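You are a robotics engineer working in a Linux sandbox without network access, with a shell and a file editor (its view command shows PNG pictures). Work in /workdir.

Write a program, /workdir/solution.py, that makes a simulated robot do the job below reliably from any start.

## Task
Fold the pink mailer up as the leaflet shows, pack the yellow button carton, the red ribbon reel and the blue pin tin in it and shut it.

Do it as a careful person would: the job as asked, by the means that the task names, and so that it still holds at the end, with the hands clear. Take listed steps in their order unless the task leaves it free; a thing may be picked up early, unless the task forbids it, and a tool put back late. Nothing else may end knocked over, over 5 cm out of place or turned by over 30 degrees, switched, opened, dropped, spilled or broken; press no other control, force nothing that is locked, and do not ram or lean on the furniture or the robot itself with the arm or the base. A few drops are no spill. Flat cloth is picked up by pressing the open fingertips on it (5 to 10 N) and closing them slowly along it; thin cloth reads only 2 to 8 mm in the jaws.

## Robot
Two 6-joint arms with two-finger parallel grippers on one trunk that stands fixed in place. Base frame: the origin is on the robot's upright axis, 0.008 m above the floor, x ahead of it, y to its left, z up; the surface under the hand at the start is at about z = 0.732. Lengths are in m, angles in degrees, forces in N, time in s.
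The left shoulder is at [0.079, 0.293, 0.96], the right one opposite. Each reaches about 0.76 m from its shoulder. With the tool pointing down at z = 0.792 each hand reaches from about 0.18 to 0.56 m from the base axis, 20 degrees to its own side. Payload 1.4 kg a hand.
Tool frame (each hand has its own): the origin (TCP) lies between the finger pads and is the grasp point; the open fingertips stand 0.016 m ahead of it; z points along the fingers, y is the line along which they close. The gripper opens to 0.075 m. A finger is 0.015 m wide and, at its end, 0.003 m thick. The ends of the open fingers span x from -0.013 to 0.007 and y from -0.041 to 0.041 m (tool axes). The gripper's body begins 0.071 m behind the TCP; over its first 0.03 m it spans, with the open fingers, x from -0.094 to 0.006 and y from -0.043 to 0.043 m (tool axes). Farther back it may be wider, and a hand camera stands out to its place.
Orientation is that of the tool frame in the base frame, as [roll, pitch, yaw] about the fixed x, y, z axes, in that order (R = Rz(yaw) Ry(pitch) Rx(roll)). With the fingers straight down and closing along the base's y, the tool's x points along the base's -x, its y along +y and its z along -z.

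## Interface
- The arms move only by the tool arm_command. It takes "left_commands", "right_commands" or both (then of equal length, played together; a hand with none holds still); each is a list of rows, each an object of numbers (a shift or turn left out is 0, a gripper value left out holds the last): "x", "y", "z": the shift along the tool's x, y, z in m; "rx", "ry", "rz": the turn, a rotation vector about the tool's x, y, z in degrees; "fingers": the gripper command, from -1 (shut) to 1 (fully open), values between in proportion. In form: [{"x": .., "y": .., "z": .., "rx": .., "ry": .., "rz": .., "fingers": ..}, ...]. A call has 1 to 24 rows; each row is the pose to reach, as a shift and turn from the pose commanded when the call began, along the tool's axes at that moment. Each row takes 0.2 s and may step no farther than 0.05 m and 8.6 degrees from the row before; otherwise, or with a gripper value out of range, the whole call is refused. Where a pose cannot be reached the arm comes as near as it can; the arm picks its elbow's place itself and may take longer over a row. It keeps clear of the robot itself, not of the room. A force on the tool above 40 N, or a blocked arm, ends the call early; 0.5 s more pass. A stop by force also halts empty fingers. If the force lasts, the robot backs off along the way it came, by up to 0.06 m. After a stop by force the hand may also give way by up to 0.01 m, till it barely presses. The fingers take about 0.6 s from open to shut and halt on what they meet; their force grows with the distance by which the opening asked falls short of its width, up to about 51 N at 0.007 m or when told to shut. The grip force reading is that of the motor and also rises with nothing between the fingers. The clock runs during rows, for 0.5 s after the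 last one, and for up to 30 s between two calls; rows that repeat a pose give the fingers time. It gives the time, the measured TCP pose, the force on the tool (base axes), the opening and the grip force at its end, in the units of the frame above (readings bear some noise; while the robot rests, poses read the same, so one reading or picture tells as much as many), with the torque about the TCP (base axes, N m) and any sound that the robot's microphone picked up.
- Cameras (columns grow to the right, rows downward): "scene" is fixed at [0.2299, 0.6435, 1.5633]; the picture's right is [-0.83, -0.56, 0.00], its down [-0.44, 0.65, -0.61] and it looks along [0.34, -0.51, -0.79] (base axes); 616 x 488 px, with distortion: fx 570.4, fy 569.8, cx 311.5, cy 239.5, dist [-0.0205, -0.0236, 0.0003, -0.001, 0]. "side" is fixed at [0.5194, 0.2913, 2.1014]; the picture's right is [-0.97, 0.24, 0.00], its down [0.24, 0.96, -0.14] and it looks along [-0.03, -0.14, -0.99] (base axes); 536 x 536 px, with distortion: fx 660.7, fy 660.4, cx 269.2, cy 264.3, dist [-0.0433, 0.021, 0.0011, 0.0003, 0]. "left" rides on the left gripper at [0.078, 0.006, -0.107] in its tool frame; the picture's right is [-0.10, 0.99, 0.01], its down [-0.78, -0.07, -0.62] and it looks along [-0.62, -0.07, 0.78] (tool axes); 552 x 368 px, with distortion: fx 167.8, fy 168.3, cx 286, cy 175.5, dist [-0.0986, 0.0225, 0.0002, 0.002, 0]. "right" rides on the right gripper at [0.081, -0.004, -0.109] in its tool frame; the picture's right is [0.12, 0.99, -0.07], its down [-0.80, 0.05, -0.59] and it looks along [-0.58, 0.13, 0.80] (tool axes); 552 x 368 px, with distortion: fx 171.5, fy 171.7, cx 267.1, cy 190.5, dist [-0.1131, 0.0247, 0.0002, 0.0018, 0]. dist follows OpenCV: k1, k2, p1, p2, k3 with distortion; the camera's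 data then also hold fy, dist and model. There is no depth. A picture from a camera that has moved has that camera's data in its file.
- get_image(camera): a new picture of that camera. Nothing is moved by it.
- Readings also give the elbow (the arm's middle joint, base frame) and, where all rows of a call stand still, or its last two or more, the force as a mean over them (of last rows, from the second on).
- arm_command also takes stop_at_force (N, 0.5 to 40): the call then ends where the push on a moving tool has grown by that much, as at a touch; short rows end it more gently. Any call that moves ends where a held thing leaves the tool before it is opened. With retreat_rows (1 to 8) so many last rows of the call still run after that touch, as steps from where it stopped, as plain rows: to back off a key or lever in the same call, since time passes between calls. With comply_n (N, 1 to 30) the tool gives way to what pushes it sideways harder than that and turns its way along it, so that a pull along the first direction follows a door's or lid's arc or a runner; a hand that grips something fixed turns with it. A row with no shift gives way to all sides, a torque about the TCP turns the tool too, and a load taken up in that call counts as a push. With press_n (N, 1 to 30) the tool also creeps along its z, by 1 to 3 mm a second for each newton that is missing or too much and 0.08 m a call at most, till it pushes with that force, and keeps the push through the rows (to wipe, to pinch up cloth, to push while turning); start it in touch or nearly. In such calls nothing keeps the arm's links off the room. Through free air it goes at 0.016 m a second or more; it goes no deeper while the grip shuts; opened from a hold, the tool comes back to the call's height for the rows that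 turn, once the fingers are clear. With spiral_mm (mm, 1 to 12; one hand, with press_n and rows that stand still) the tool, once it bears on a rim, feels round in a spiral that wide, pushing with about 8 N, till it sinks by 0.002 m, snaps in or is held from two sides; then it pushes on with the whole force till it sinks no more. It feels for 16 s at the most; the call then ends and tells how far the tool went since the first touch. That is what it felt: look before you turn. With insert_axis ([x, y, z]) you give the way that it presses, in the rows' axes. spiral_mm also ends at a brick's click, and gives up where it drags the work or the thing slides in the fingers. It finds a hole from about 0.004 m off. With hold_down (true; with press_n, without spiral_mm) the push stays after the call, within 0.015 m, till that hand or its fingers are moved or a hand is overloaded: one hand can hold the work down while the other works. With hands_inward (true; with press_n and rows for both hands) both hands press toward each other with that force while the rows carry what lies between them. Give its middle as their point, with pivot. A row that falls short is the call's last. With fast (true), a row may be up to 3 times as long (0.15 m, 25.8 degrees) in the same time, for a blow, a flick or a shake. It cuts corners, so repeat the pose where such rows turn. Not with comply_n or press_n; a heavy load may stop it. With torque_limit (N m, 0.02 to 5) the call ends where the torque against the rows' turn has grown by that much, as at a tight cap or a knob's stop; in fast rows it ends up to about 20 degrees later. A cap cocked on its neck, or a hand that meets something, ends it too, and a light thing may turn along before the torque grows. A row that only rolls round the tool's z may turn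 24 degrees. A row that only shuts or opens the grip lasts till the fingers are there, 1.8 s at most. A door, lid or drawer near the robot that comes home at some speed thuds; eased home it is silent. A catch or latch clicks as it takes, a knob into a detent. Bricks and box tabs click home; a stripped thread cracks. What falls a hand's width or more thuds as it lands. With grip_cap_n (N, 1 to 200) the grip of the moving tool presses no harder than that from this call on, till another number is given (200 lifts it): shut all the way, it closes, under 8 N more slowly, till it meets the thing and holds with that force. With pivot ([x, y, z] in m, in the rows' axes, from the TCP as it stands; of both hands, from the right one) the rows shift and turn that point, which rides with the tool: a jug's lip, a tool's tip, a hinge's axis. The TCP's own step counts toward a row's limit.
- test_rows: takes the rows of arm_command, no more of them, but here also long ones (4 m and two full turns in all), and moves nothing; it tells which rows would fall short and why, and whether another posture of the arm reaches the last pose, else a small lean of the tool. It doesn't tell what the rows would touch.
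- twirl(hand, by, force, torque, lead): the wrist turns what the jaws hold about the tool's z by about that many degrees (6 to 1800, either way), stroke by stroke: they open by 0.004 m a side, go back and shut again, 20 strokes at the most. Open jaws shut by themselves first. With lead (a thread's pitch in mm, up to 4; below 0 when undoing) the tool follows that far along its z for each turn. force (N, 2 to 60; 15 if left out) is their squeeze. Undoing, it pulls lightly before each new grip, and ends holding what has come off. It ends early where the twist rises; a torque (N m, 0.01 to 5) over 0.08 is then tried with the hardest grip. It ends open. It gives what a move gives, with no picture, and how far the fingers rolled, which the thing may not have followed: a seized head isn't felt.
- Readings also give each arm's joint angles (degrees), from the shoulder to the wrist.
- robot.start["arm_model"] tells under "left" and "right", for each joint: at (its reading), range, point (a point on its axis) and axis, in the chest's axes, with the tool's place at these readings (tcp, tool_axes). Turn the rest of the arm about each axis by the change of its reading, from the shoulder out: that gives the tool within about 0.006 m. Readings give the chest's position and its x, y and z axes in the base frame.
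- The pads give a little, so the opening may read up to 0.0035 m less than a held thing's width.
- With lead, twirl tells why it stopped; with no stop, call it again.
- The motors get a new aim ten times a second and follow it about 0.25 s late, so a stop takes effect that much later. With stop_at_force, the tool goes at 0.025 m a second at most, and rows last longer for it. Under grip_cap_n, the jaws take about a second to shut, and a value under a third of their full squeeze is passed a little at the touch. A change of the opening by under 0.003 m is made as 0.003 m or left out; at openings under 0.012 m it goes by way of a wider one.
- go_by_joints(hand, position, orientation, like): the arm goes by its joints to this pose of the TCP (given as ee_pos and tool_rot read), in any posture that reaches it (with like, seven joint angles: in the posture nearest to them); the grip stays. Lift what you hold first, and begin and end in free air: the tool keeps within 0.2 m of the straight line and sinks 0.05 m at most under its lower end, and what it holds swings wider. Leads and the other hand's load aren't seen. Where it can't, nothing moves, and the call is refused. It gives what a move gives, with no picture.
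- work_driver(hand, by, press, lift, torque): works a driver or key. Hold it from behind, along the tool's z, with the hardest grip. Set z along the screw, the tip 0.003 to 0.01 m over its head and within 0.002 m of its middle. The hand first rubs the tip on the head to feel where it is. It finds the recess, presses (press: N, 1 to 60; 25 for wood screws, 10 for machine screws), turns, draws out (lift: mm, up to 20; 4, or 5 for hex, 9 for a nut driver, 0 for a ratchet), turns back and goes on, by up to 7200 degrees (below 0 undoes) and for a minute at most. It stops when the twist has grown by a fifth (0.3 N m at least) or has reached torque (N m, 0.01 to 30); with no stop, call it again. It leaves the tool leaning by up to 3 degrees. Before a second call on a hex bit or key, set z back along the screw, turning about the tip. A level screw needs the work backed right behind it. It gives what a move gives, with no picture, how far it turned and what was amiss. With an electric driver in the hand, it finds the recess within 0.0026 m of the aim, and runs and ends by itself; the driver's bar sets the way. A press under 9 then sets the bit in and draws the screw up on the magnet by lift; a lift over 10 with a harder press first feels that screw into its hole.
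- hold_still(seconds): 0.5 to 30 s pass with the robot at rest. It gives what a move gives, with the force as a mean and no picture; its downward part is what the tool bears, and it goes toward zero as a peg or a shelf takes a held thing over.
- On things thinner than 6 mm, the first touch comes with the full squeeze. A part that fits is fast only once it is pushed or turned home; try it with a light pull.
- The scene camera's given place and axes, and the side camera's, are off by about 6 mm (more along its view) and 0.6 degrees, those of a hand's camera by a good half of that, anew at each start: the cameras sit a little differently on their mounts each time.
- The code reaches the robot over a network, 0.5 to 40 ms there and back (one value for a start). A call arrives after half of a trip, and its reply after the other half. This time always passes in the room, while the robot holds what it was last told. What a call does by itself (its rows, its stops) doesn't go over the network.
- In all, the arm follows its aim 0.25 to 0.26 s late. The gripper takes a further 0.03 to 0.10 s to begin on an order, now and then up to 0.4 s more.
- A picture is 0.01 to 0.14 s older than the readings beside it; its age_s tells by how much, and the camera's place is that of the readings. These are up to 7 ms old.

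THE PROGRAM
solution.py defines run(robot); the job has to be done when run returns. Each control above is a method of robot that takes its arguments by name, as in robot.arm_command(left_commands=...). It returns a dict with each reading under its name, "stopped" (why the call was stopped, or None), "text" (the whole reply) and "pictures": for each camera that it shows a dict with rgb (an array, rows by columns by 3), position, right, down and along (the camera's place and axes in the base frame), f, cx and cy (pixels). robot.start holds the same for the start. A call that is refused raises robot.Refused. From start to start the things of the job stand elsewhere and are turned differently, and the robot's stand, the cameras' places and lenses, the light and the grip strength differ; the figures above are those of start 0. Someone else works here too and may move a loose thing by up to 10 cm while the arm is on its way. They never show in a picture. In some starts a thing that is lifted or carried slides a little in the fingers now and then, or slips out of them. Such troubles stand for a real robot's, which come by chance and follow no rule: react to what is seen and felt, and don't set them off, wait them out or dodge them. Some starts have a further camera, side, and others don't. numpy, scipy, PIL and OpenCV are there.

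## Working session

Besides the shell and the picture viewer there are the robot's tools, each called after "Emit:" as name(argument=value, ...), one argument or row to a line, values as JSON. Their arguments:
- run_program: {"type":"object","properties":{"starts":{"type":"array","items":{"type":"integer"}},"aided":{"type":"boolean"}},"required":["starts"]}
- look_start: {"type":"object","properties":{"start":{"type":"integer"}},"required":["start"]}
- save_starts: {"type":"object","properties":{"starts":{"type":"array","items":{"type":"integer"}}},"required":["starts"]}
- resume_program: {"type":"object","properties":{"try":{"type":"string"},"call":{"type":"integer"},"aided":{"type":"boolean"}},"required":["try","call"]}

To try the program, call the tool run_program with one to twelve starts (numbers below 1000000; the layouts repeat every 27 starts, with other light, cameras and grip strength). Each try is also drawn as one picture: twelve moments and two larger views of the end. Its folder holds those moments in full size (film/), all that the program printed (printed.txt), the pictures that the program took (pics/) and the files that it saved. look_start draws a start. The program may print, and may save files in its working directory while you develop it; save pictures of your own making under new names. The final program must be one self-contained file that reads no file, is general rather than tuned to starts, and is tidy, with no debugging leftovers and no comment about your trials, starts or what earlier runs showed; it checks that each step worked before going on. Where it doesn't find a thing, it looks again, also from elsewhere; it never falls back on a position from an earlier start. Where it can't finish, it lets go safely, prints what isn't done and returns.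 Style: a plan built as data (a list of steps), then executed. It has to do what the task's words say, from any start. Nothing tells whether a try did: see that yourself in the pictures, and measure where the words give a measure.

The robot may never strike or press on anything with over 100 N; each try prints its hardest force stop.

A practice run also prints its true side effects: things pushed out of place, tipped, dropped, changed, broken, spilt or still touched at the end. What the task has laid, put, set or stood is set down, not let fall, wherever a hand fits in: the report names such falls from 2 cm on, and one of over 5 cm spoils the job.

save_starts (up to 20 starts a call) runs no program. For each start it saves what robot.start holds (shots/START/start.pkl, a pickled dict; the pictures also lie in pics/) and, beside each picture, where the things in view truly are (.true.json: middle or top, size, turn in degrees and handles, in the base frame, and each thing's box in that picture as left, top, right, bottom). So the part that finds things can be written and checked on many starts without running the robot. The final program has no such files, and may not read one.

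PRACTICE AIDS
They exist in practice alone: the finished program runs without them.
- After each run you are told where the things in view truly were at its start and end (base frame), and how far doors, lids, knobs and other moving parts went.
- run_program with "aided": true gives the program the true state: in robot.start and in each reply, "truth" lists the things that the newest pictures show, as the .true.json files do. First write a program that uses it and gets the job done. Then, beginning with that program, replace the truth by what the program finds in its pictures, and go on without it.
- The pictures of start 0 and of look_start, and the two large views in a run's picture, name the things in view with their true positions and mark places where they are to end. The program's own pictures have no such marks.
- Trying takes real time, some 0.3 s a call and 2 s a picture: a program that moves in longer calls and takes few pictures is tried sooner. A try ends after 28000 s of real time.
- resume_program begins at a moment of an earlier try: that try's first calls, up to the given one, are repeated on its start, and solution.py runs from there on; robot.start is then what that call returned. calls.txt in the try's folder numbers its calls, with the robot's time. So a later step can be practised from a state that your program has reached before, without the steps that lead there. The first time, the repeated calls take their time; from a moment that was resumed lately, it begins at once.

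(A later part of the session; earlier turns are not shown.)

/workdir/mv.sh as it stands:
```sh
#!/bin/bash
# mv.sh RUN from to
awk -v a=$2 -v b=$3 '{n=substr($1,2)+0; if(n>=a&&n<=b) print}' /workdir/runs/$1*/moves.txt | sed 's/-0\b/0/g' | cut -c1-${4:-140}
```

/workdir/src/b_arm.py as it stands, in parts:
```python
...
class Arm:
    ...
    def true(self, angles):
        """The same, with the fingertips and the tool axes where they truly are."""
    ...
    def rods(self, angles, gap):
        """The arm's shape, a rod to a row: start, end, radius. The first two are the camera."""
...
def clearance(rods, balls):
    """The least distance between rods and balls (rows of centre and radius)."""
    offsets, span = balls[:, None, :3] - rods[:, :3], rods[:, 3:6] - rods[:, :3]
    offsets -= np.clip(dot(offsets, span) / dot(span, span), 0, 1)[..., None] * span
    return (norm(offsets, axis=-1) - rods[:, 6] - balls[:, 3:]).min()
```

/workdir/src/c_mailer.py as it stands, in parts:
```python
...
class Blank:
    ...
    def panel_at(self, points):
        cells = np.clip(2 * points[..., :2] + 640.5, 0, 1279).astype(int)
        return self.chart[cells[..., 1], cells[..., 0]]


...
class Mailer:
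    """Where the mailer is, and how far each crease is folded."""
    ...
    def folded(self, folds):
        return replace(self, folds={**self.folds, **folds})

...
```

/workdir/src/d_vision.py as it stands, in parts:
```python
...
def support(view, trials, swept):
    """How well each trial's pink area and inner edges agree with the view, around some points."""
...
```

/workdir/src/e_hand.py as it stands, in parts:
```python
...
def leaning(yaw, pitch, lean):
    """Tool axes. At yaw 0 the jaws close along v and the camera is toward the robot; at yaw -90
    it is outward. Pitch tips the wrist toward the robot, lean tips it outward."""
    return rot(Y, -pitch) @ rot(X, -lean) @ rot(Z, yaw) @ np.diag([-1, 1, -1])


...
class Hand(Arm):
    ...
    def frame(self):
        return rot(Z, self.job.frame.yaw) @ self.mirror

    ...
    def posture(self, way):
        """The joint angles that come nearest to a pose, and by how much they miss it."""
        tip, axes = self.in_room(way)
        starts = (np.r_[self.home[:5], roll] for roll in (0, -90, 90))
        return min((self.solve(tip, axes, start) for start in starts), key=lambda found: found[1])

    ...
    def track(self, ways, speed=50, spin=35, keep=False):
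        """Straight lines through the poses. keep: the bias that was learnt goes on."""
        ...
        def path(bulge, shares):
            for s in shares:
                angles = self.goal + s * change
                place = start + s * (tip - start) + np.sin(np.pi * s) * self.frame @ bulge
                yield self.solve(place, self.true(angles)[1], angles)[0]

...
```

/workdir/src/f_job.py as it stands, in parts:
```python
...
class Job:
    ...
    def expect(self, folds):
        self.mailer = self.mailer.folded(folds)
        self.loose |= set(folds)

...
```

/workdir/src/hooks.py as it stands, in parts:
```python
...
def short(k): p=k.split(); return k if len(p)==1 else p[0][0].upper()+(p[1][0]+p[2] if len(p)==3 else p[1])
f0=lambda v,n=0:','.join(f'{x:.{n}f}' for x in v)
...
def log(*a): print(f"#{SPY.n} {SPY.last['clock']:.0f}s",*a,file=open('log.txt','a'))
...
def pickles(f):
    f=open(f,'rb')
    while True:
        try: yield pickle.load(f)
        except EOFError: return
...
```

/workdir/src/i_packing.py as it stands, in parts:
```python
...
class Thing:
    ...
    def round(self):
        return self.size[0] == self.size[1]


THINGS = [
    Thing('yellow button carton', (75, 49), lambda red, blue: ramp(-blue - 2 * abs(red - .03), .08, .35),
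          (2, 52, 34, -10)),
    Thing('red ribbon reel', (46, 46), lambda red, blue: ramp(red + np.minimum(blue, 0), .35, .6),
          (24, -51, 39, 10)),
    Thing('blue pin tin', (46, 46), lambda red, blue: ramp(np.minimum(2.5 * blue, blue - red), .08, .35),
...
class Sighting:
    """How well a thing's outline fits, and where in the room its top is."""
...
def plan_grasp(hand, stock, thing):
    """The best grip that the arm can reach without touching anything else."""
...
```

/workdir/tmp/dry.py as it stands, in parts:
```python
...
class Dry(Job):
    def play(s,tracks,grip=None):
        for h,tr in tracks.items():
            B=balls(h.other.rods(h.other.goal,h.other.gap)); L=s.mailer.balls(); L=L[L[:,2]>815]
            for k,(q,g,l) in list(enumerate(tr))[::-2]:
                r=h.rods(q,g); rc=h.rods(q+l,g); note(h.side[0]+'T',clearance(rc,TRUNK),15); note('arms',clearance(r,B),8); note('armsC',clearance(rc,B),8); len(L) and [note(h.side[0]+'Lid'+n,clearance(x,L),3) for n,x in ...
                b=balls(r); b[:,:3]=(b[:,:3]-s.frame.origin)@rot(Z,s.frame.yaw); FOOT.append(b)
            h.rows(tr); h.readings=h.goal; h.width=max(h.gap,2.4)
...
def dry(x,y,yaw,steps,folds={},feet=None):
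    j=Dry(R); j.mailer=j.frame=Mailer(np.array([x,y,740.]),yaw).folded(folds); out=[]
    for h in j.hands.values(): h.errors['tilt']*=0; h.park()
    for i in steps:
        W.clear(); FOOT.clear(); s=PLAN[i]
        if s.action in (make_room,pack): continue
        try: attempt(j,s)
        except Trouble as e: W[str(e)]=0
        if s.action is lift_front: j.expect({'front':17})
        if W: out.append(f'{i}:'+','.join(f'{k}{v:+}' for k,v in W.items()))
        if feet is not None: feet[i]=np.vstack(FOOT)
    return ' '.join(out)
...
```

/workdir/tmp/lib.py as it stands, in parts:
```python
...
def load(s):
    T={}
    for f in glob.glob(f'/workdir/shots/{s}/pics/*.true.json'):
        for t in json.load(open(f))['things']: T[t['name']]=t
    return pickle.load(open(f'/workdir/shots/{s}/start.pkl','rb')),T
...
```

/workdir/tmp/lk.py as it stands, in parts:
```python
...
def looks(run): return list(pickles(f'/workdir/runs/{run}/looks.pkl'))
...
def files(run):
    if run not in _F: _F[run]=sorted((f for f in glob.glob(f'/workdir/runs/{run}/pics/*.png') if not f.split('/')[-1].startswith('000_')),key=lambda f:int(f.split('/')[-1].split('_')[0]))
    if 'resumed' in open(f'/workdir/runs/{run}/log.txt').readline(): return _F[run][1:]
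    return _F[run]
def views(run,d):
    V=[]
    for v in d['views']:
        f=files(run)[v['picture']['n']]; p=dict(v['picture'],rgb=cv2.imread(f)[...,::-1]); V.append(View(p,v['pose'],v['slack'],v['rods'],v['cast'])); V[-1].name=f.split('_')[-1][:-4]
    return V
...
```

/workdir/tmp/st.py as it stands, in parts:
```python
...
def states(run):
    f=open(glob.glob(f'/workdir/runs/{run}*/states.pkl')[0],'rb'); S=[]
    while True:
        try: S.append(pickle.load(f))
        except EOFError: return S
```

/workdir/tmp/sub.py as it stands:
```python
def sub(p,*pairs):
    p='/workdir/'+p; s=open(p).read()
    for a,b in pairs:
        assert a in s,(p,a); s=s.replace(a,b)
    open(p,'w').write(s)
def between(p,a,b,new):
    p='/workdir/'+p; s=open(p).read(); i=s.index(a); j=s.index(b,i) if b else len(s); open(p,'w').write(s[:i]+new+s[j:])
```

View /workdir/tmp/a.png

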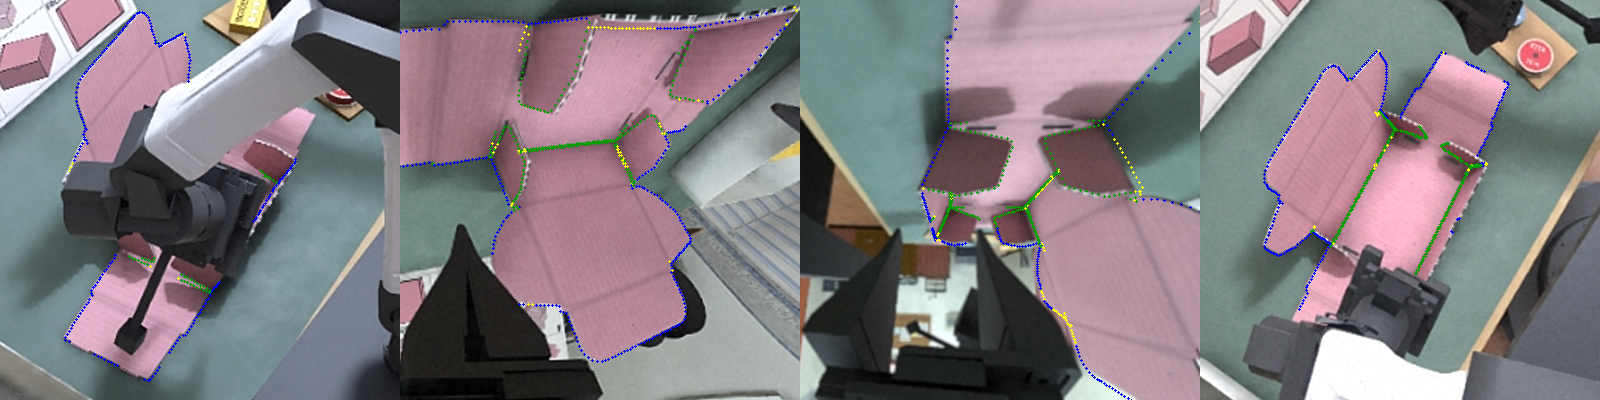

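```bash
cd /workdir && cat tmp/lib.py | head -20; ls shots | tr '\n' ' '; python3 - <<'EOF'
import sys; sys.path[:0]=['/workdir/tmp']
from lib import *
import os
for s in sorted(map(int,os.listdir('shots'))):
    st,T=load(s)
    def g(k):
        t=[v for n,v in T.items() if k in n]
        return '%3.0f,%4.0f,%4.0f'%(t[0]['centre'][0]*1e3,t[0]['centre'][1]*1e3,t[0].get('yaw',0)) if t else '-'
    print(s,'|'.join(g(k) for k in('notions','button carton','ribbon reel','pin tin')))
from lk import *
for r in sorted(glob.glob('runs/*/looks.pkl')):
    run=r.split('/')[1]; P={}; out=[]
    try: L=looks(run)
    except Exception as e: continue
    for d in L:
        for k in('yellow button carton','red ribbon reel','blue pin tin','notions board'):
            if k in d['T']:
                c=np.array(d['T'][k]['centre'])*1e3
                if k in P and 8<norm(c-P[k])<130 and abs(c[2]-P[k][2])<12 and c[2]<765: out.append((d['n'],k.split()[-1],(c-P[k]).round()))
                P[k]=c
    if out: print(run,out[:3])
EOF
```

```text
import json,glob,pickle,numpy as np,cv2
def load(s):
    T={}
    for f in glob.glob(f'/workdir/shots/{s}/pics/*.true.json'):
        for t in json.load(open(f))['things']: T[t['name']]=t
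    return pickle.load(open(f'/workdir/shots/{s}/start.pkl','rb')),T
def project(cam,P):
    d=np.asarray(P,float)-np.asarray(cam['position'])
    z=d@np.asarray(cam['along']); x=d@np.asarray(cam['right'])/z; y=d@np.asarray(cam['down'])/z
    k1,k2,p1,p2,k3=cam.get('dist',[0]*5)
    r=x*x+y*y; g=1+k1*r+k2*r*r+k3*r**3
    xd=x*g+2*p1*x*y+p2*(r+2*x*x); yd=y*g+p1*(r+2*y*y)+2*p2*x*y
    return np.stack([cam['f']*xd+cam['cx'],cam.get('fy',cam['f'])*yd+cam['cy']],-1)
0 1 10 11 12 13 14 15 16 17 18 19 2 20 21 22 23 24 25 26 3 4 5 6 7 8 9 0 429,-112, -83|511,-102,  46|351,-118, 149|424,-130, 121
1 483,-120,  96|399,-129,  -8|487,-105, 165|550,-132, -20
2 -|556, -42, 140|399,-123,-167|475, -63, -76
3 359,-154,-115|428,-195, 120|293,-126,-140|347,-159,  20
4 472,-235, -87|528,-243,  69|454,-218, 146|363,-253,-154
5 382,-157, 110|310,-183, -65|465,-143,  70|367,-157,  99
6 -|698,-179,  75|535,-164,   7|607,-198,-150
7 373,-232, -87|457,-227, 136|307,-225,   7|376,-238,  52
8 389, -67, -87|476, -58,  56|314, -66, 148|384, -85, 109
9 -|417,-137, 156|561,-151, 147|483,-173,  76
10 421,-147, -62|510, -96, 128|338,-173,  88|409,-143, 123
11 -|486,-178,-176|299,-206,  64|389,-201, -76
12 -|544,-279,-152|389,-329,  16|469,-297,-104
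13 409,-105, -78|498, -85, 118|328,-121,-120|395,-131,  71
14 421,-108, -89|494,-106,-124|328,-105, -72|426, -86, 136
15 443,-107,-100|532,-127, -68|347, -77,-166|413,-114,   1
16 419,-164, -90|512,-166, -68|335,-176,  32|405,-172, 141
17 -|405,-229, -97|560,-220,-167|469,-194,  73
18 -|521, -60,-110|687, -58,  17|616, -74,-102
19 506, -58, -74|596, -30,  18|409, -75,  75|482, -56, -34
20 353,-135,-105|419,-159, 112|278,-122, -49|351,-122,-105
21 489,-210, -91|567,-220,  10|472,-220, -15|418,-189, -68
22 419,-224, -90|490,-220,  21|336,-217,  76|406,-246,  72
23 -|589, -66,  69|389,-115, 117|493,-114, -36
24 -|399,-132,  -5|473,-148,-149|557,-185, 105
25 -|638,-203, -52|468,-184,-101|563,-222,  -2
26 -|434,-251, -24|598,-246, -14|517,-233,  25
099_start7 [(524, 'carton', array([ 2., 10., -3.])), (544, 'carton', array([13.,  3., -1.])), (554, 'carton', array([6., 9., 0.]))]
100_start12 [(709, 'carton', array([16., 10.,  0.])), (709, 'reel', array([ 7., 10.,  0.])), (709, 'tin', array([11.,  8.,  0.]))]
102_start20 [(799, 'carton', array([-54.,  46.,   0.])), (799, 'reel', array([-35.,  41.,   0.])), (799, 'tin', array([-45.,  50.,   0.]))]
102_start24 [(812, 'tin', array([13., -4.,  0.])), (858, 'tin', array([14.,  1.,  0.]))]
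105_start6 [(565, 'carton', array([-17.,  -2.,   0.])), (636, 'board', array([-1.,  9.,  0.])), (792, 'carton', array([-25.,  -7.,   0.]))]
109_start13 [(357, 'carton', array([-10.,  -7.,   0.])), (659, 'tin', array([ 1.,  1., -8.])), (783, 'carton', array([-25.,  -5.,   0.]))]
109_start15 [(431, 'reel', array([ -4., -12.,   0.])), (431, 'tin', array([ -1., -10.,   0.])), (505, 'reel', array([-1., -8.,  0.]))]
109_start23 [(763, 'carton', array([-7., -6.,  0.]))]
109_start9 [(778, 'carton', array([-9., -3.,  0.]))]
```

```bash
cd /workdir && cat > tmp/gm.py <<'EOF'
from dry import *
import i_packing as P
def f(a):
    x,y=a; j=Dry(R); j.mailer=j.frame=Mailer(np.array([382,max(60,y+200),740.]),4).folded({k:90 for k in BLANK.names[1:] if k not in('lid','tuck','left wing','right wing')}); h=j.hands['right']; h.errors['tilt']*=0; out=[]
    for th,yaw in [(THINGS[0],a) for a in range(0,180,15)]+[(THINGS[1],0)]:
        g=plan_grasp(h,{th:Sighting(th,1,np.array([x,y,764.]),yaw)},th)
        if g is None: out.append('   --'); continue
        lean=np.degrees(np.arcsin(abs(g.axes[2,1]))); out.append('%3.0f%s%s'%(np.degrees(np.arcsin(-g.axes[2,0])),'*' if lean>2 else ' ','r' if g.axes[0,0]>.3 else ' '))
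    return ''.join(out)
if __name__=='__main__':
    from multiprocessing import Pool
    A=list(product((280,310,350,450,550,620,690),(-60,-130,-200,-280)))
    print(' '*11,''.join('%3d  '%a for a in range(0,180,15)))
    for a,r in zip(A,Pool(2).map(f,A)): print('%4d %5d '%a,r)
EOF
OMP_NUM_THREADS=1 python3 tmp/gm.py; ./mv.sh 109_start5 548 567
```

```text
              0   15   30   45   60   75   90  105  120  135  150  165  
 280   -60   -2   -2   -2    6   22   30   30   30   30 r 30 r 22 r -2   38  
 280  -130   -2   -2   -2    6   22   30   30   30   30 r 30 r  6 r -2   38  
 280  -200   -2   -2   -2    6   22   30   30   30   30 r 14 r -2   -2   38  
 280  -280   -2   -2   -2    6   22   30   30   30   22    6   -2   -2   38  
 310   -60    6    6   14   22   30   30   30   30   30 r 30 r 22 r  6   38  
 310  -130    6    6   14   22   30   30   30   30   30 r 22   14    6   38  
 310  -200    6    6   14   22   30   30   30   30   30   22   14    6   38  
 310  -280    6    6   14   22   30   30   30   30   30   22   14    6   38  
 350   -60   22   22   30   30   30   30   30   30   30 r 30   30   22   38  
 350  -130   22   30   30   30   30   30   30   30   30 r 30   30   30   38  
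 350  -200   22   30   30   30   30   30   30   30   30   30   30   30   38  
 350  -280   22   30   30   30   30   30   30   30   30   30   30   30   38  
 450   -60   30   30   30   30   30   30   30   30   30 r 30 r 30   30   38  
 450  -130   30   30   30   30   30   30   30   30   30 r 22   30   30   38  
 450  -200   30   30   30   30   30   30   30   30   30   30   30   30   38  
 450  -280   30   30   30   30   30   30   30   30   30   30   30   30   38  
 550   -60   30   30   30   30   30   30   30   38   30*r 22*r 38   30   38  
 550  -130   30   30   30   30   30   30   30   30   30    6   38   30   38  
 550  -200   30   30   30   30   30   30   30   30   30   30   30   30   38  
 550  -280   30   30   30   30   30   30   30   30   30   30   30   30   38  
 620   -60   30   30   30   30   38   46   38*    --   -- 46*  46   38   38  
 620  -130   30   30   30   30   30   38   30*    -- 38*  38   30   30   38  
 620  -200   30   30   30   30   30   38   30*  30*  46   30   30   30   38  
 620  -280   30   30   30   30   30   38   30*  30*  30   30   30   30   38  
 690   -60   46   46   46   46   46*    --   --   --   --   --   -- 46*  46  
 690  -130   46   38   46   46   46*    --   --   --   --   -- 46*  46   38  
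 690  -200   38   38   38   46   46*    --   --   --   -- 46*  46   38   38  
 690  -280   38   38   38   46   46*    --   --   -- 46*  46   38   38   38  
#549 - l -2,189,129 e-2,-1,-1 f0,0,0 g1 c-2,0,0,0 Linner=86
#554 nudge:144 r -92,231,93 e-1,-1,0 f0,0,0 g30 c-2,0,0,0 
#555 nudge:145 r -93,232,21 e-2,0,-3 f1,1,-3 g30 c-2,0,0,0 
#556 nudge:145 r -92,232,21 e-1,0,-3 f0,0,-3 g30 c-2,0,0,0 
#557 nudge:146 r -85,225,21 e-5,-2,-3 f1,2,-3 g30 c-2,0,0,0 
#558 nudge:147 r -79,225,115 e1,-2,2 f0,0,-1 g30 c-2,0,0,0 
#563 nudge:144 r -95,237,95 e-2,-1,1 f1,1,-1 g30 c-1,1,0,0 
#564 nudge:145 r -96,240,21 e-3,1,-2 f0,0,-3 g30 c-1,1,0,0 
#565 nudge:145 r -96,239,21 e-2,1,-3 f0,0,-3 g30 c-1,1,0,0 
#566 nudge:146 r -87,232,21 e-4,-1,-2 f1,1,-4 g30 c-1,1,0,0 
#567 nudge:147 r -82,231,116 e1,-3,3 f0,0,-1 g30 c-1,1,0,0 
```

```bash
cd /workdir && grep -h '\[18\]' runs/109*/log.txt | cut -c1-60 | tr '\n' ';'; echo; ./mv.sh 109_start2 528 545; ./mv.sh 109_start19 528 550; python3 tmp/lk.py 109_start2 540
```

```text
#541 610s [18] make_room left ok 386,92,6;#522 602s [18] make_room left ok 380,113,3;#522 592s [18] make_room left ok 381,106,3;#519 590s [18] make_room left ok 410,112,0;#610 661s [18] make_room left ok 384,15,1;#542 618s [18] make_room left ok 382,63,3;#534 602s [18] make_room left ok 386,65,3;
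#529 - l -2,190,129 e-2,0,-1 f0,0,0 g0 c-2,-2,0,0 Linner=86
#534 pack:177 r 162,141,99 e-1,-1,1 f0,0,0 g70 c-2,-2,0,0 
#539 pack:179 r 167,153,80 e5,9,43 f2,-5,-11 g70 c-2,-2,8,0 lid=-1
#540 pack:180 r 173,158,78 e7,8,56 f4,-7,-15 g70 c-2,-2,10,0 lid=-6
#541 pack:180 r 179,155,80 e17,11,67 f5,-11,-20 g70 c-1,-1,9,-1 back=90 lid=-9 Rwing=-3
#542 pack:181 r 178,134,29 e0,0,0 f0,0,0 g54 c-59,60,46,-14 lid=-4 Rwing=0
#543 - l -27,225,216 e4,1,3 f0,0,-1 g0 c-59,60,46,-14 
#544 - l -2,191,128 e-2,1,-2 f0,0,0 g0 c-59,60,46,-14 
#531 pack:177 r 177,168,99 e2,-2,1 f1,0,-1 g72 c-2,0,0,0 
#536 pack:179 r 169,181,33 e-6,3,-4 f0,-1,0 g72 c-1,0,0,0 
#537 pack:180 r 175,180,20 e-1,1,-2 f-1,0,1 g72 c-1,0,0,0 
#538 pack:180 r 174,179,9 e-1,1,-4 f-1,0,1 g72 c-1,0,0,0 
#539 pack:181 r 175,179,9 e0,1,-4 f-1,0,1 g44 c-1,0,0,0 
#540 carry:162 r 177,177,101 e2,-1,3 f1,0,-1 g44 c-1,0,0,0 
#541 carry:162 r -7,50,92 e-1,-3,-1 f0,1,0 g44 c-1,0,0,0 
#528 hold:17 l -57,99,93 e3,1,0 f0,0,1 g32 c-3,1,0,-1 
#529 hold:17 l 1,191,130 e1,1,0 f0,-1,0 g0 c-3,1,0,-1 
#534 hold:26 r -67,101,92 e-2,1,-2 f0,1,1 g48 c-2,0,0,0 
#539 hold:28 r -67,37,22 e-2,2,-2 f0,-1,0 g48 c-2,-1,0,0 
#540 hold:29 r -58,36,24 e1,1,0 f0,0,0 g2 c-1,0,1,1 
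#541 hold:32 r -60,39,21 e-1,4,-3 f0,-1,-12 g2 c-1,0,0,1 
#542 hold:32 r -60,38,22 e-1,3,-2 f0,-1,-12 g2 c-1,0,0,1 
#529 - l -2,190,131 e-2,0,1 f0,0,-1 g0 c-2,-1,0,0 
#534 pack:177 r 200,154,98 e1,-1,0 f1,0,0 g72 c-2,-1,0,0 
#539 pack:179 r 204,158,42 e-1,2,5 f0,-1,-1 g72 c-2,1,0,0 
#540 pack:180 r 204,158,17 e-2,1,-5 f0,0,1 g72 c-2,1,0,0 
#541 pack:180 r 205,156,14 e1,1,1 f0,0,1 g72 c-2,1,0,0 
#542 pack:181 r 208,156,14 e3,1,1 f-1,1,1 g44 c-2,1,0,0 
#543 carry:162 r 208,156,109 e3,1,11 f2,0,-2 g44 c-2,1,0,0 
#544 carry:162 r -8,51,93 e-2,-1,0 f0,0,0 g44 c-75,58,1,-42 back=91
#549 carry:162 r -5,43,83 e-8,-10,33 f1,-1,-9 g44 c-77,42,0,-33 Rtop=92 tuck=-3
#550 pack:190 r 4,39,83 e0,0,0 f0,0,0 g44 c-75,43,0,-33 
```

View /workdir/tmp/a.png

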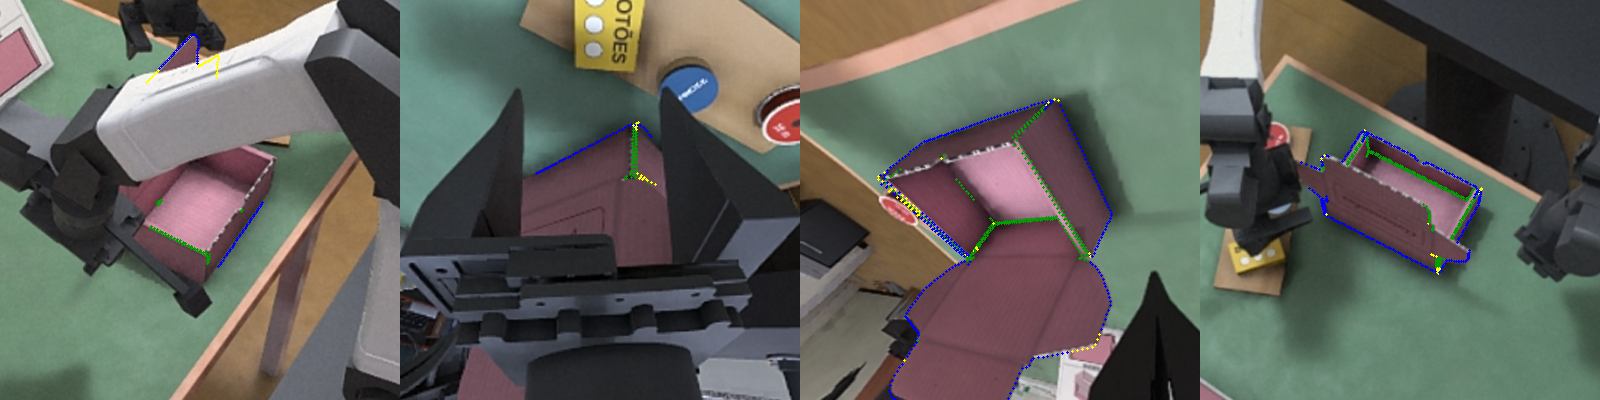

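```bash
cd /workdir && python3 - <<'EOF'
import re,glob,collections,numpy as np
D=collections.defaultdict(list)
for f in glob.glob('runs/10[2-9]*/moves.txt'):
    for l in open(f):
        for m in re.findall(r' e(-?\d+),(-?\d+),(-?\d+)',l):
            e=np.linalg.norm(list(map(int,m)))
            if e>15: D[l.split()[1].split(':')[0]].append((round(e),f.split('/')[1].replace('_start','s')+l.split()[0]))
for k,v in D.items(): print(k,len(v),sorted(v)[::-1][:6])
EOF
```

```text
straighten_back 2 [(25, '109s14#462'), (19, '109s5#392')]
lock_side 22 [(21, '109s23#430'), (20, '109s9#446'), (20, '109s5#454'), (20, '109s2#431'), (19, '109s26#521'), (19, '109s19#430')]
fold_front 3 [(18, '109s23#140'), (18, '109s23#139'), (15, '109s23#137')]
fold_ear 12 [(56, '105s15#307'), (52, '105s15#306'), (50, '105s15#288'), (47, '105s15#287'), (30, '109s14#332'), (28, '109s23#309')]
pack 4 [(70, '109s2#541'), (57, '109s2#540'), (44, '109s2#539'), (19, '109s23#611')]
shut_lid 20 [(82, '102s20#886'), (46, '102s20#788'), (45, '102s20#885'), (41, '102s20#789'), (35, '102s20#787'), (30, '102s20#884')]
- 18 [(98, '105s3#497'), (71, '109s14#441'), (49, '109s21#417'), (43, '109s14#495'), (42, '109s19#554'), (35, '105s8#192')]
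lower_lid 3 [(31, '102s20#768'), (17, '102s20#852'), (16, '102s24#841')]
roll_side 58 [(53, '109s15#564'), (53, '109s15#563'), (53, '109s15#562'), (52, '109s15#561'), (51, '109s15#566'), (51, '109s15#555')]
raise_curled_side 1 [(19, '105s5#459')]
raise_flat_side 11 [(54, '102s5#422'), (53, '102s5#398'), (39, '102s5#372'), (34, '102s5#427'), (34, '102s5#426'), (33, '102s5#402')]
both 2 [(17, '109s19#94'), (15, '105s8#109')]
slide_blank 1 [(15, '105s3#93')]
carry 1 [(35, '109s19#549')]
```

```bash
cd /workdir && ./mv.sh 109_start14 330 335; ./mv.sh 109_start23 307 312; ./mv.sh 109_start5 391 395; ./mv.sh 109_start23 425 433; ./mv.sh 109_start23 606 613;  ./mv.sh 109_start23 134 142
```

```text
#331 fold_ear:150 r -1,171,80 e-1,1,0 f0,0,-1 g0 c0,0,0,1 
#332 fold_ear:151 r 113,142,34 e20,10,20 f-1,-4,-5 g0 c0,1,0,1 back=62
#333 fold_ear:152 r 60,126,14 e-4,-6,0 f-1,2,0 g0 c0,1,2,0 Rbear=14
#334 fold_ear:152 r 65,133,14 e0,1,0 f-1,1,0 g0 c0,0,1,0 Rbear=8
#335 fold_ear:152 r 50,133,15 e0,3,0 f-1,-1,0 g0 c0,0,1,0 Rbear=22
#307 fold_ear:152 r 68,129,24 e3,-3,10 f-1,1,-2 g0 c-1,0,7,1 Louter=4 Rbear=6
#308 fold_ear:152 r 59,131,7 e-5,-1,-7 f-1,1,0 g0 c-1,-1,0,1 Louter=0 Rbear=12
#309 fold_ear:152 r 76,125,38 e12,-7,24 f2,0,-7 g0 c-1,-1,0,1 Rbear=1
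#310 fold_ear:152 r 54,137,3 e-10,5,-11 f1,-1,-2 g0 c-1,-1,0,1 Rbear=12
#311 fold_ear:152 r 46,136,5 e-3,6,-10 f-1,-1,0 g0 c-1,-1,0,1 Rbear=21
#312 fold_ear:152 r 51,133,13 e1,3,-2 f-1,-1,-1 g0 c-1,-1,2,1 Rbear=17
#392 straighten_back:167 r 117,171,206 e4,1,19 f1,-1,-4 g0 c-2,1,0,-1 back=84
#393 straighten_back:169 r -1,191,131 e-1,1,1 f0,0,0 g0 c-2,1,0,-1 
#425 lock_side:257 r -11,85,86 e-1,-2,1 f0,0,0 g0 c-1,0,0,0 
#426 lock_side:258 r -10,88,74 e0,0,-1 f0,0,0 g0 c-1,0,0,0 
#427 lock_side:258 r -9,88,67 e1,1,0 f-1,0,0 g0 c-1,0,0,0 
#428 lock_side:260 r -11,90,59 e-1,3,-6 f0,0,-11 g0 c-1,0,0,0 Rtop=82
#429 lock_side:260 r -15,93,50 e-5,6,-15 f-1,1,-19 g0 c-1,0,0,0 Rinner=87 Rtop=94
#430 lock_side:260 r -16,94,46 e-6,7,-19 f-1,1,-26 g0 c-1,0,0,0 
#431 lock_side:261 r -9,87,109 e1,0,2 f0,0,0 g0 c-1,0,0,0 
#432 lock_side:262 r 1,190,131 e1,0,1 f0,0,0 g0 c-1,0,0,0 
#606 carry:162 r -15,-8,43 e-2,2,-4 f1,0,0 g49 c0,1,0,1 
#607 pack:190 r -13,-7,29 e-1,2,-3 f0,0,1 g49 c0,1,0,1 
#608 pack:190 r -14,-9,21 e-1,1,-3 f0,0,1 g49 c0,1,0,1 
#609 pack:192 r -14,-10,5 e-1,0,0 f0,0,1 g58 c0,1,0,1 
#610 pack:193 r -20,-10,103 e2,0,3 f0,0,-1 g20 c0,0,0,1 
#611 pack:194 r -10,-55,125 e5,-10,15 f1,-1,-3 g0 c0,0,0,1 
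#134 fold_front:86 r -86,26,35 e-6,1,-4 f4,0,0 g40 c1,0,0,0 front=36
#135 fold_front:86 r -86,25,37 e-6,0,-2 f5,0,0 g40 c1,0,0,0 
#136 fold_front:86 r -84,25,38 e-5,0,-1 f6,0,-1 g40 c1,0,0,0 front=39
#137 fold_front:86 r -82,26,38 e-12,1,-9 f7,0,-1 g40 c1,0,0,0 
#138 fold_front:86 r -81,26,39 e-11,1,-7 f8,-1,-1 g40 c1,0,0,0 front=42
#139 fold_front:86 r -54,25,54 e16,0,8 f5,0,0 g40 c1,0,0,0 front=73
#140 fold_front:86 r -54,27,53 e16,2,7 f3,0,0 g40 c1,0,0,0 front=70
#141 fold_front:86 r -55,25,53 e2,0,0 f4,1,0 g40 c1,0,0,0 
#142 fold_front:86 r -41,26,57 e4,1,2 f4,0,1 g40 c1,0,0,0 front=86
```

```bash
cd /workdir && python3 - <<'EOF'
import sys; sys.path[:0]=['tmp']
from sub import *
sub('tmp/dry.py',("        if s.action is lift_front: j.expect({'front':17})\n","        if s.action is lift_front: j.expect({'front':17})\n        if s.action is fold_ear: j.expect({s.details[0]:71})\n"),("clearance(x,L),3)","clearance(x,L),10)"))
EOF
grep -h '\[9\]' runs/109*/log.txt | awk '{print $8}' | tr '\n' ' '; OMP_NUM_THREADS=1 python3 tmp/dry.py 3 12 "[(375,205,7),(410,112,0),(385,100,4),(444,70,-3)]"; for s in 9 13 26 21; do grep -m1 -A7 'fold_ear:151 r' runs/109_start$s/moves.txt | sed 's/-0\b/0/g; s/fold_ear//' | cut -d' ' -f2,4-6,9- | tr '\n' '|'; echo; done
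```

```text
373,186,6 372,188,9 374,211,7 383,129,3 380,210,9 382,210,9 421,84,-3 413,205,6 388,93,3 373,155,17 391,155,3 {3: 'fold_front', 4: 'make_room', 5: 'lift_back', 6: 'make_room', 7: 'fold_back', 8: 'fold_ear', 9: 'fold_ear', 10: 'fold_ear', 11: 'fold_ear'}
(375, 205, 7) 8:lLidCam@151-1,lLidCam@152+5,lLidBody@153+2
(410, 112, 0) 8:lLidCam@151-1,lLidCam@152+5,lLidBody@153+2
(385, 100, 4) 8:lLidCam@151-1,lLidCam@152+5,lLidBody@153+2
(444, 70, -3) 7:lJ@124-10,lJ@125-15,lJ@132-11 8:lJ4@151-13,lLidCam@151+2,lLidCam@152+8,lLidBody@153+2
:151 90,132,12 e-3,0,-2 f0,1,1 |:152 60,133,13 e-4,1,-1 f0,0,0 Rbear=13|:152 51,131,14 e1,0,0 f-1,-1,0 Rbear=22|:152 36,122,15 e0,-2,0 f0,0,0 Rbear=45|:152 27,114,18 e1,0,1 f0,-1,0 Rbear=61|:152 18,100,16 e-2,-1,-2 f0,-1,1 Rbear=82|:152 20,85,21 e1,-1,3 f1,-1,0 Rbear=100|:153 24,72,20 e1,0,2 f1,-1,0 back=78 Rbear=118|
:151 99,128,23 e5,-4,9 f0,0,-2 |:152 59,132,14 e-5,0,0 f0,-1,0 Rbear=12|:152 62,133,12 e-3,1,-2 f0,0,0 Rbear=9|:152 53,131,14 e3,1,-1 f-1,-1,0 Rbear=18|:152 38,124,16 e1,-1,1 f-1,-1,0 Rbear=42|:152 26,112,17 e0,-2,0 f0,-1,0 Rbear=64|:152 19,100,18 e-1,-1,1 f0,-1,0 Rbear=84|:152 19,85,20 e0,-1,2 f1,-1,-1 back=83 Rbear=103|
:151 94,131,15 e1,-1,1 f0,0,0 |:152 59,132,13 e-5,0,-1 f0,0,0 Rbear=12|:152 61,131,14 e-3,-1,0 f0,1,0 Rbear=9|:152 53,131,15 e3,1,1 f0,-1,0 Rbear=19|:152 38,125,16 e2,0,1 f-1,-1,0 Rbear=41|:152 24,114,15 e-3,0,-1 f0,-1,0 Rbear=63|:152 20,101,18 e0,0,1 f0,-2,0 Rbear=81|:152 19,85,19 e0,-1,1 f0,-1,1 back=82 Rbear=103|
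:151 93,131,13 e-1,-1,-1 f0,0,0 |:152 60,132,14 e-5,0,0 f0,0,0 Rbear=10|:152 51,131,15 e1,0,0 f-1,-1,0 Rbear=18|:152 38,124,16 e1,0,1 f-1,0,0 Rbear=39|:152 27,114,17 e0,0,0 f0,-1,0 Rbear=60|:152 19,100,19 e-1,0,1 f1,-1,-1 Rbear=82|:152 19,85,18 e-1,-1,0 f0,-1,0 back=81 Rbear=104|:153 26,71,19 e3,-1,1 f1,-1,0 Rbear=124|
```

```bash
cd /workdir && grep -E '^ *33[1-2] ' runs/109_start14/calls.txt | cut -c1-300; cat > tmp/e1.py <<'EOF'
import sys; sys.path[:0]=['/workdir/tmp']
from lk import *
d=[d for d in pickles('runs/109_start14/states.pkl') if d['i']==10][0]; j=d['job']; h=j.hands['right']
print({short(k):round(v) for k,v in j.mailer.folds.items() if abs(v)>1})
P=np.array(list(product(range(-125,295,3),range(-225,225,3),[0.]))); pn=BLANK.panel_at(P); P,pn=P[pn<255],pn[pn<255]; B=np.c_[j.mailer.place(pn,P),np.full(len(P),1.5)]; up=B[:,2]>j.mailer.origin[2]+4; B,pn=B[up],pn[up]
def at(angle,rear=1):
    swung = rot(Z, rear * angle)
    place = (61 * rear, 90, interp(angle, (0, 90), (14, 18))) + swung @ (3.5 * rear, 42, 0)
    pitch = interp(angle, (0, 70, 150), (-8, 4, 22))
    return Way(place, leaning(interp(angle, (0, 120), (55, 70)), pitch, 30), 0)
behind = at(0).but(29*X); w0=Way((0, 170, 80), leaning(50, 10, 24)); h.goal=h.posture(w0)[0]
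for q,g,l in h.track([Way((70, 166, 62), leaning(45, 0, 26)), behind.but((0, 16, 36)), behind,at(0),at(20),at(40)],speed=90):
    r=h.rods(q,0); D=[clearance(x[None],B) for x in r]; o=np.argsort(D); seen=[]
    for i in o[:9]:
        k=min(set(pn),key=lambda k:clearance(r[i][None],B[pn==k]))
        if k not in [s[1] for s in seen]: seen.append((i,k))
    print(f0((h.true(q)[0]-j.frame.origin)@h.frame),f0(q),[(int(i),short(BLANK.names[k]),round(D[i])) for i,k in seen])
EOF
python3 tmp/e1.py
```

```text
331 374.1 s arm_command
332 376.9 s arm_command
{'front': 70, 'back': 72, 'lid': -1, 'Lfear': 89, 'Lbear': 77, 'Rbear': -7}
14,169,76 30,37,95,26,69,69 [(12, 'Rbear', 76)]
28,168,73 29,42,88,30,67,68 [(12, 'Rbear', 63)]
42,168,69 28,47,81,35,66,66 [(12, 'Rbear', 51)]
56,167,66 28,52,72,41,65,64 [(12, 'Rbear', 41)]
70,166,62 27,58,62,47,64,63 [(12, 'Rbear', 33)]
78,160,58 27,63,53,53,62,66 [(12, 'Rbear', 25)]
86,154,54 26,70,43,59,60,69 [(12, 'Rbear', 19)]
93,148,50 26,79,27,68,57,73 [(7, 'Rbear', 16)]
93,143,38 27,80,27,66,58,73 [(7, 'Rbear', 9)]
93,137,26 27,81,27,64,58,74 [(8, 'Rbear', 10)]
93,132,14 28,83,27,62,58,75 [(8, 'Rbear', 11)]
79,132,14 28,75,42,55,58,75 [(8, 'Rbear', -2)]
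65,132,14 29,70,52,49,58,76 [(16, 'Rbear', -2)]
50,131,15 30,62,68,38,59,79 [(16, 'Rbear', 11)]
37,124,16 32,57,79,28,60,84 [(16, 'Rbear', 24), (4, 'Rwing', 27)]
```

```bash
cd /workdir && cat > tmp/vs.py <<'EOF'
import sys; sys.path[:0]=['/workdir/tmp']
from lk import *
import collections
D=collections.defaultdict(list); N=collections.Counter(); P=[]
for r in sorted(sum((glob.glob(f'runs/{a}*/looks.pkl') for a in sys.argv[1:]),[])):
    run=r.split('/')[1]
    for d in looks(run):
        if not d['true']: continue
        sc={k for s in d['scans'] for k in s}; tag=run.replace('_start','s')+f"#{d['n']}"
        e=np.r_[(d['after'].origin-d['true'].origin)[:2],2*(d['after'].yaw-d['true'].yaw)]; P.append((round(abs(e).max(),1),tag))
        for k,t in d['true'].folds.items():
            a=d['after'].folds[k]; key=(short(k),'scan' if k in sc else '')
            N[key]+=1
            if abs(a-t)>(6 if k in sc else 9): D[key].append(f"{tag} {a:.0f}/{t:.0f}")
for k in sorted(D): print(k,len(D[k]),'of',N[k],'; '.join(D[k][:5]))
print(len(P),'pose',np.percentile([p[0] for p in P],[50,90,99]),[(float(a),b) for a,b in sorted(P)[::-1][:8]])
EOF
python3 tmp/vs.py 102 105 109
```

```text
('Lbear', '') 16 of 1048 102s0#415 74/86; 102s24#236 0/-13; 102s24#510 76/90; 102s24#629 79/90; 102s5#244 0/-10
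('Lfear', '') 4 of 1048 102s0#415 77/87; 109s13#627 80/90; 109s14#451 82/43; 109s15#431 84/5
('Linner', '') 5 of 1055 102s24#452 101/92; 109s19#517 99/86; 109s23#514 97/86; 109s26#721 79/89; 109s5#548 97/86
('Linner', 'scan') 10 of 12 102s0#415 50/70; 102s0#446 59/72; 102s20#463 55/105; 102s24#440 -0/100; 105s6#528 57/87
('Ltop', '') 18 of 1055 102s20#586 65/74; 102s24#458 78/88; 102s24#533 77/88; 102s24#552 71/88; 102s24#572 78/88
('Ltop', 'scan') 9 of 12 102s0#415 73/43; 102s0#446 52/41; 102s20#463 53/74; 105s6#528 53/92; 109s13#524 50/91
('Rbear', '') 2 of 1046 109s13#486 77/90; 109s13#536 78/90
('Rfear', '') 1 of 1048 109s15#505 86/70
('Rinner', '') 9 of 1052 102s20#543 100/88; 102s20#616 79/88; 102s24#522 99/88; 109s14#451 0/97; 109s19#436 101/87
('Rinner', 'scan') 5 of 15 105s5#456 57/72; 105s5#518 58/72; 109s13#450 103/91; 109s26#515 103/95; 109s9#440 100/91
('Router', '') 1 of 1052 109s14#451 0/90
('Rtop', '') 29 of 1052 102s20#543 79/91; 102s20#558 81/91; 102s20#571 80/91; 102s20#601 79/91; 102s20#616 77/91
('Rtop', 'scan') 2 of 15 105s5#456 52/39; 105s5#518 53/41
('back', 'scan') 3 of 112 102s6#315 60/46; 102s6#348 46/32; 102s6#375 60/22
('front', '') 4 of 965 102s5#212 89/77; 105s15#254 88/75; 105s5#211 87/78; 109s21#219 93/80
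('front', 'scan') 1 of 102 109s18#350 43/36
('lid', '') 1 of 1049 102s6#348 16/1
('lid', 'scan') 5 of 18 102s20#747 -2/-14; 109s13#783 85/92; 109s23#763 85/92; 109s26#854 85/92; 109s9#778 85/92
('tuck', '') 2 of 1060 102s24#812 88/98; 102s24#858 88/98
1067 pose [1.1 1.9 2.8] [(8.8, '109s15#436'), (3.7, '109s19#560'), (3.7, '102s24#602'), (3.5, '102s24#597'), (3.4, '109s13#683'), (3.4, '102s24#812'), (3.3, '109s13#659'), (3.1, '109s9#736')]
```

```bash
cd /workdir && cat > tmp/sc.py <<'EOF'
import sys; sys.path[:0]=['/workdir/tmp']
from lk import *
import re,collections,d_vision
from multiprocessing import Pool
def scans(t):
    f=t.folds; S=[]; locked=[s for s in HANDS if f[f'{s} outer']>80]
    if not locked:
        S.append({'front':range(0,101,5)})
        if f['front']>60: S.append({'back':range(0,101,5)})
    for s in HANDS:
        if f['back']>60 and s not in locked: S+=[{f'{s} {w} ear':range(0,111,8)} for w in('front','back')]
        if f['right front ear']>60 and f['lid']<30: S.append({f'{s} outer':(0,25,50,90),f'{s} top':(0,50,90),f'{s} inner':(0,55,90)})
        if len(locked)==2: S.append({f'{s} wing':range(0,111,8)})
    if len(locked)==2: S+=[{'lid':range(-16,93,4)},{'tuck':range(0,101,10)}]
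    return S
def one(run):
    ends={int(m) for m in re.findall(r'^#(\d+) \d+s \[',open(f'runs/{run}/log.txt').read(),re.M)}; out=[]
    for d in looks(run):
        if d['n'] not in ends or not d['true'] or d['true'].origin[2]>d['after'].origin[2]+4: continue
        V=views(run,d); t=d['after'].folded(d['true'].folds); t=fit(t,V,np.r_[3,3,2,np.zeros(16)],(4,2))[0]
        for angles in scans(t):
            t0=time.time(); A=np.array([[t.folds[k] for k in angles]]+list(product(*angles.values()))); trials=[t.folded(dict(zip(angles,a))) for a in A]
            moving = BLANK.carries[[BLANK.names.index(name) for name in angles]].any(0)[BLANK.panel]
            swept = np.vstack([trial.place(BLANK.panel[moving][::4], BLANK.point[moving][::4]) for trial in trials])
            out.append((run,d['n'],list(angles)[0],A,{v.name:support(v,trials,swept) for v in V},time.time()-t0))
    return out
if __name__=='__main__':
    runs=[r.split('/')[1] for a in sys.argv[1:] for r in sorted(glob.glob(f'runs/{a}*/looks.pkl'))]
    pickle.dump(sum(Pool(2).map(one,runs,1),[]),open('tmp/sc.pkl','wb'))
EOF
cat > tmp/sc2.py <<'EOF'
import pickle,numpy as np,collections,sys
R=pickle.load(open('tmp/sc.pkl','rb'))
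for use in (('scene','left','right','side'),('scene','left','right')):
    D=collections.defaultdict(list)
    for run,n,k,A,S,t in R:
        s=sum(v for c,v in S.items() if c in use); far=abs(A[:,0]-A[0,0])>19; i=np.where(far,s,-1e9).argmax()
        D[k].append((round(s[0]-s[i]),run.replace('_start','s')+f'#{n}',round(A[0,0]),round(A[i,0]),t))
    print(use)
    for k,v in D.items(): v.sort(); print(' ',k,len(v),'t%.2f'%np.mean([x[4] for x in v]),np.percentile([x[0] for x in v],[5,50]).round(),' '.join('%d:%s:%d>%d'%x[:4] for x in v[:3]))
EOF
time OMP_NUM_THREADS=1 python3 tmp/sc.py 102 105 109 && python3 tmp/sc2.py
```

```text
('scene', 'left', 'right', 'side')
  front 296 t0.38 [298. 992.] 76:109s26#148:0>20 77:109s26#164:0>20 85:109s26#132:0>20
  back 199 t0.40 [ 797. 2102.] -591:102s6#315:46>70 -195:102s6#348:32>55 133:102s6#375:22>45
  left front ear 147 t0.12 [ 39. 286.] -72:109s13#401:87>8 -53:102s0#446:87>0 -32:102s0#415:87>48
  left back ear 147 t0.11 [  9. 190.] -127:109s15#436:84>104 -90:109s5#261:-14>8 -89:109s15#309:-14>8
  right front ear 125 t0.12 [ 41. 294.] -62:105s5#518:86>8 -55:105s5#456:87>8 -34:102s24#406:81>0
  right back ear 125 t0.10 [ 58. 175.] -44:105s5#518:83>104 -34:105s5#456:83>104 19:109s2#287:-6>16
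  left outer 135 t0.56 [ 36. 947.] -229:109s13#683:90>50 -82:109s13#541:90>50 -54:109s9#677:90>50
  right outer 135 t0.55 [-100.  618.] -185:105s6#744:90>50 -185:109s13#736:90>50 -178:109s13#725:90>50
  left wing 73 t0.13 [ 44. 809.] -331:109s13#783:92>72 -89:102s20#747:93>64 -46:109s23#763:92>72
  right wing 73 t0.13 [-21. 326.] -59:102s24#812:92>72 -51:102s20#747:90>64 -51:109s13#783:92>72
  lid 73 t0.52 [ 453. 1592.] -332:102s20#747:-14>8 195:109s23#763:92>72 408:109s13#783:92>72
  tuck 73 t0.20 [257. 801.] -680:102s20#736:0>20 157:109s23#763:88>60 218:102s20#747:59>80
('scene', 'left', 'right')
  front 296 t0.38 [206. 661.] 16:109s9#133:22>0 75:109s21#288:72>50 120:109s26#148:0>20
  back 199 t0.40 [ 532. 1181.] -569:102s6#315:46>70 -400:102s6#348:32>55 -114:102s6#375:22>45
  left front ear 147 t0.12 [ 57. 262.] -72:109s13#401:87>8 -58:102s0#446:87>0 -34:102s0#415:87>0
  left back ear 147 t0.11 [  4. 186.] -107:109s5#261:-14>8 -105:109s15#309:-14>8 -44:102s0#415:86>40
  right front ear 125 t0.12 [-14. 265.] -115:109s21#328:0>40 -49:105s5#456:87>0 -49:105s5#518:86>0
  right back ear 125 t0.10 [ 33. 100.] -3:109s23#247:0>56 2:105s5#518:83>104 6:105s5#456:83>104
  left outer 135 t0.56 [-105.  401.] -246:109s13#683:90>50 -196:109s13#541:90>50 -156:109s23#661:90>50
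  right outer 135 t0.55 [-143.   62.] -241:109s13#486:90>50 -218:109s13#736:90>50 -197:109s13#725:90>50
  left wing 73 t0.13 [-58. 704.] -252:109s13#783:92>72 -200:102s20#747:93>64 -107:102s20#736:93>56
  right wing 73 t0.13 [-43. 272.] -144:102s20#747:90>64 -59:102s24#812:92>72 -51:109s13#783:92>72
  lid 73 t0.52 [ 299. 1142.] 30:102s20#747:-14>8 200:109s23#763:92>72 238:109s9#778:92>52
  tuck 73 t0.20 [124. 577.] -162:102s20#736:0>20 -32:102s20#747:59>80 58:109s13#736:57>30
real	4m37.407s
user	8m30.846s
sys	0m6.920s
```

```bash
cd /workdir && cat > tmp/sc3.py <<'EOF'
import pickle,numpy as np,collections,sys
R=pickle.load(open('tmp/sc.pkl','rb'))
for use in (('scene','left','right','side'),('scene','left','right')):
    D=collections.defaultdict(list)
    for run,n,k,A,S,t in R:
        s=sum(v for c,v in S.items() if c in use)
        if A[0,0]<72 and k not in('front','back','tuck'):
            i=1+abs(A[1:]-89).sum(1).argmin(); D[k.split()[-1]+('+' if A[0,0]>15 else '')].append((round(s[0]-s[i]),run.replace('_start','s')+f'#{n}',round(A[0,0])))
    for k,v in D.items(): v.sort(); print(' ',k,len(v),np.percentile([x[0] for x in v],[5,50]).round(),' '.join('%d:%s:%d'%x for x in v[:5]))
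    print()
EOF
python3 tmp/sc3.py; python3 tmp/lk.py 109_start13 486 783
```

```text
  ear 198 [179. 402.] -17:109s21#328:0 67:109s23#247:0 103:105s3#296:0 112:109s26#334:-1 124:109s21#269:0
  outer 112 [1062. 2690.] 178:102s5#369:0 635:109s26#515:1 646:109s26#527:1 665:109s26#456:0 1030:109s19#436:1
  outer+ 4 [1198. 1364.] 1190:105s5#518:52 1245:105s5#456:52 1484:102s0#415:52 1560:102s0#446:52
  wing 89 [ 414. 1493.] 223:109s5#542:0 311:109s13#683:0 330:109s5#525:0 363:109s5#537:0 386:109s23#661:0
  lid 62 [3070. 3606.] 1961:102s20#747:-14 2826:109s23#661:-2 3031:109s23#502:1 3070:109s23#519:1 3076:109s5#542:1
  lid+ 3 [1252. 1940.] 1176:102s20#843:50 1940:102s20#799:30 2298:102s20#896:40
  ear+ 2 [139. 142.] 139:109s15#505:70 145:109s15#574:70

  ear 198 [114. 306.] -115:109s21#328:0 30:105s3#296:0 47:109s23#247:0 65:109s21#269:0 69:109s26#334:-1
  outer 112 [ 367. 1371.] 151:102s5#369:0 316:109s19#436:1 325:109s19#424:1 338:109s19#370:0 359:109s26#515:1
  outer+ 4 [456. 466.] 454:105s5#518:52 465:105s5#456:52 466:102s0#415:52 554:102s0#446:52
  wing 89 [ 297. 1290.] 149:109s5#542:0 176:109s13#683:0 188:109s23#661:0 277:109s5#525:0 287:109s2#505:0
  lid 62 [2111. 2882.] 1975:102s20#747:-14 2029:109s5#542:1 2051:109s5#525:1 2108:109s5#537:1 2177:102s20#563:0
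  lid+ 3 [1207. 1664.] 1156:102s20#843:50 1664:102s20#799:30 2168:102s20#896:40
  ear+ 2 [97. 98.] 97:109s15#505:70 100:109s15#574:70
```

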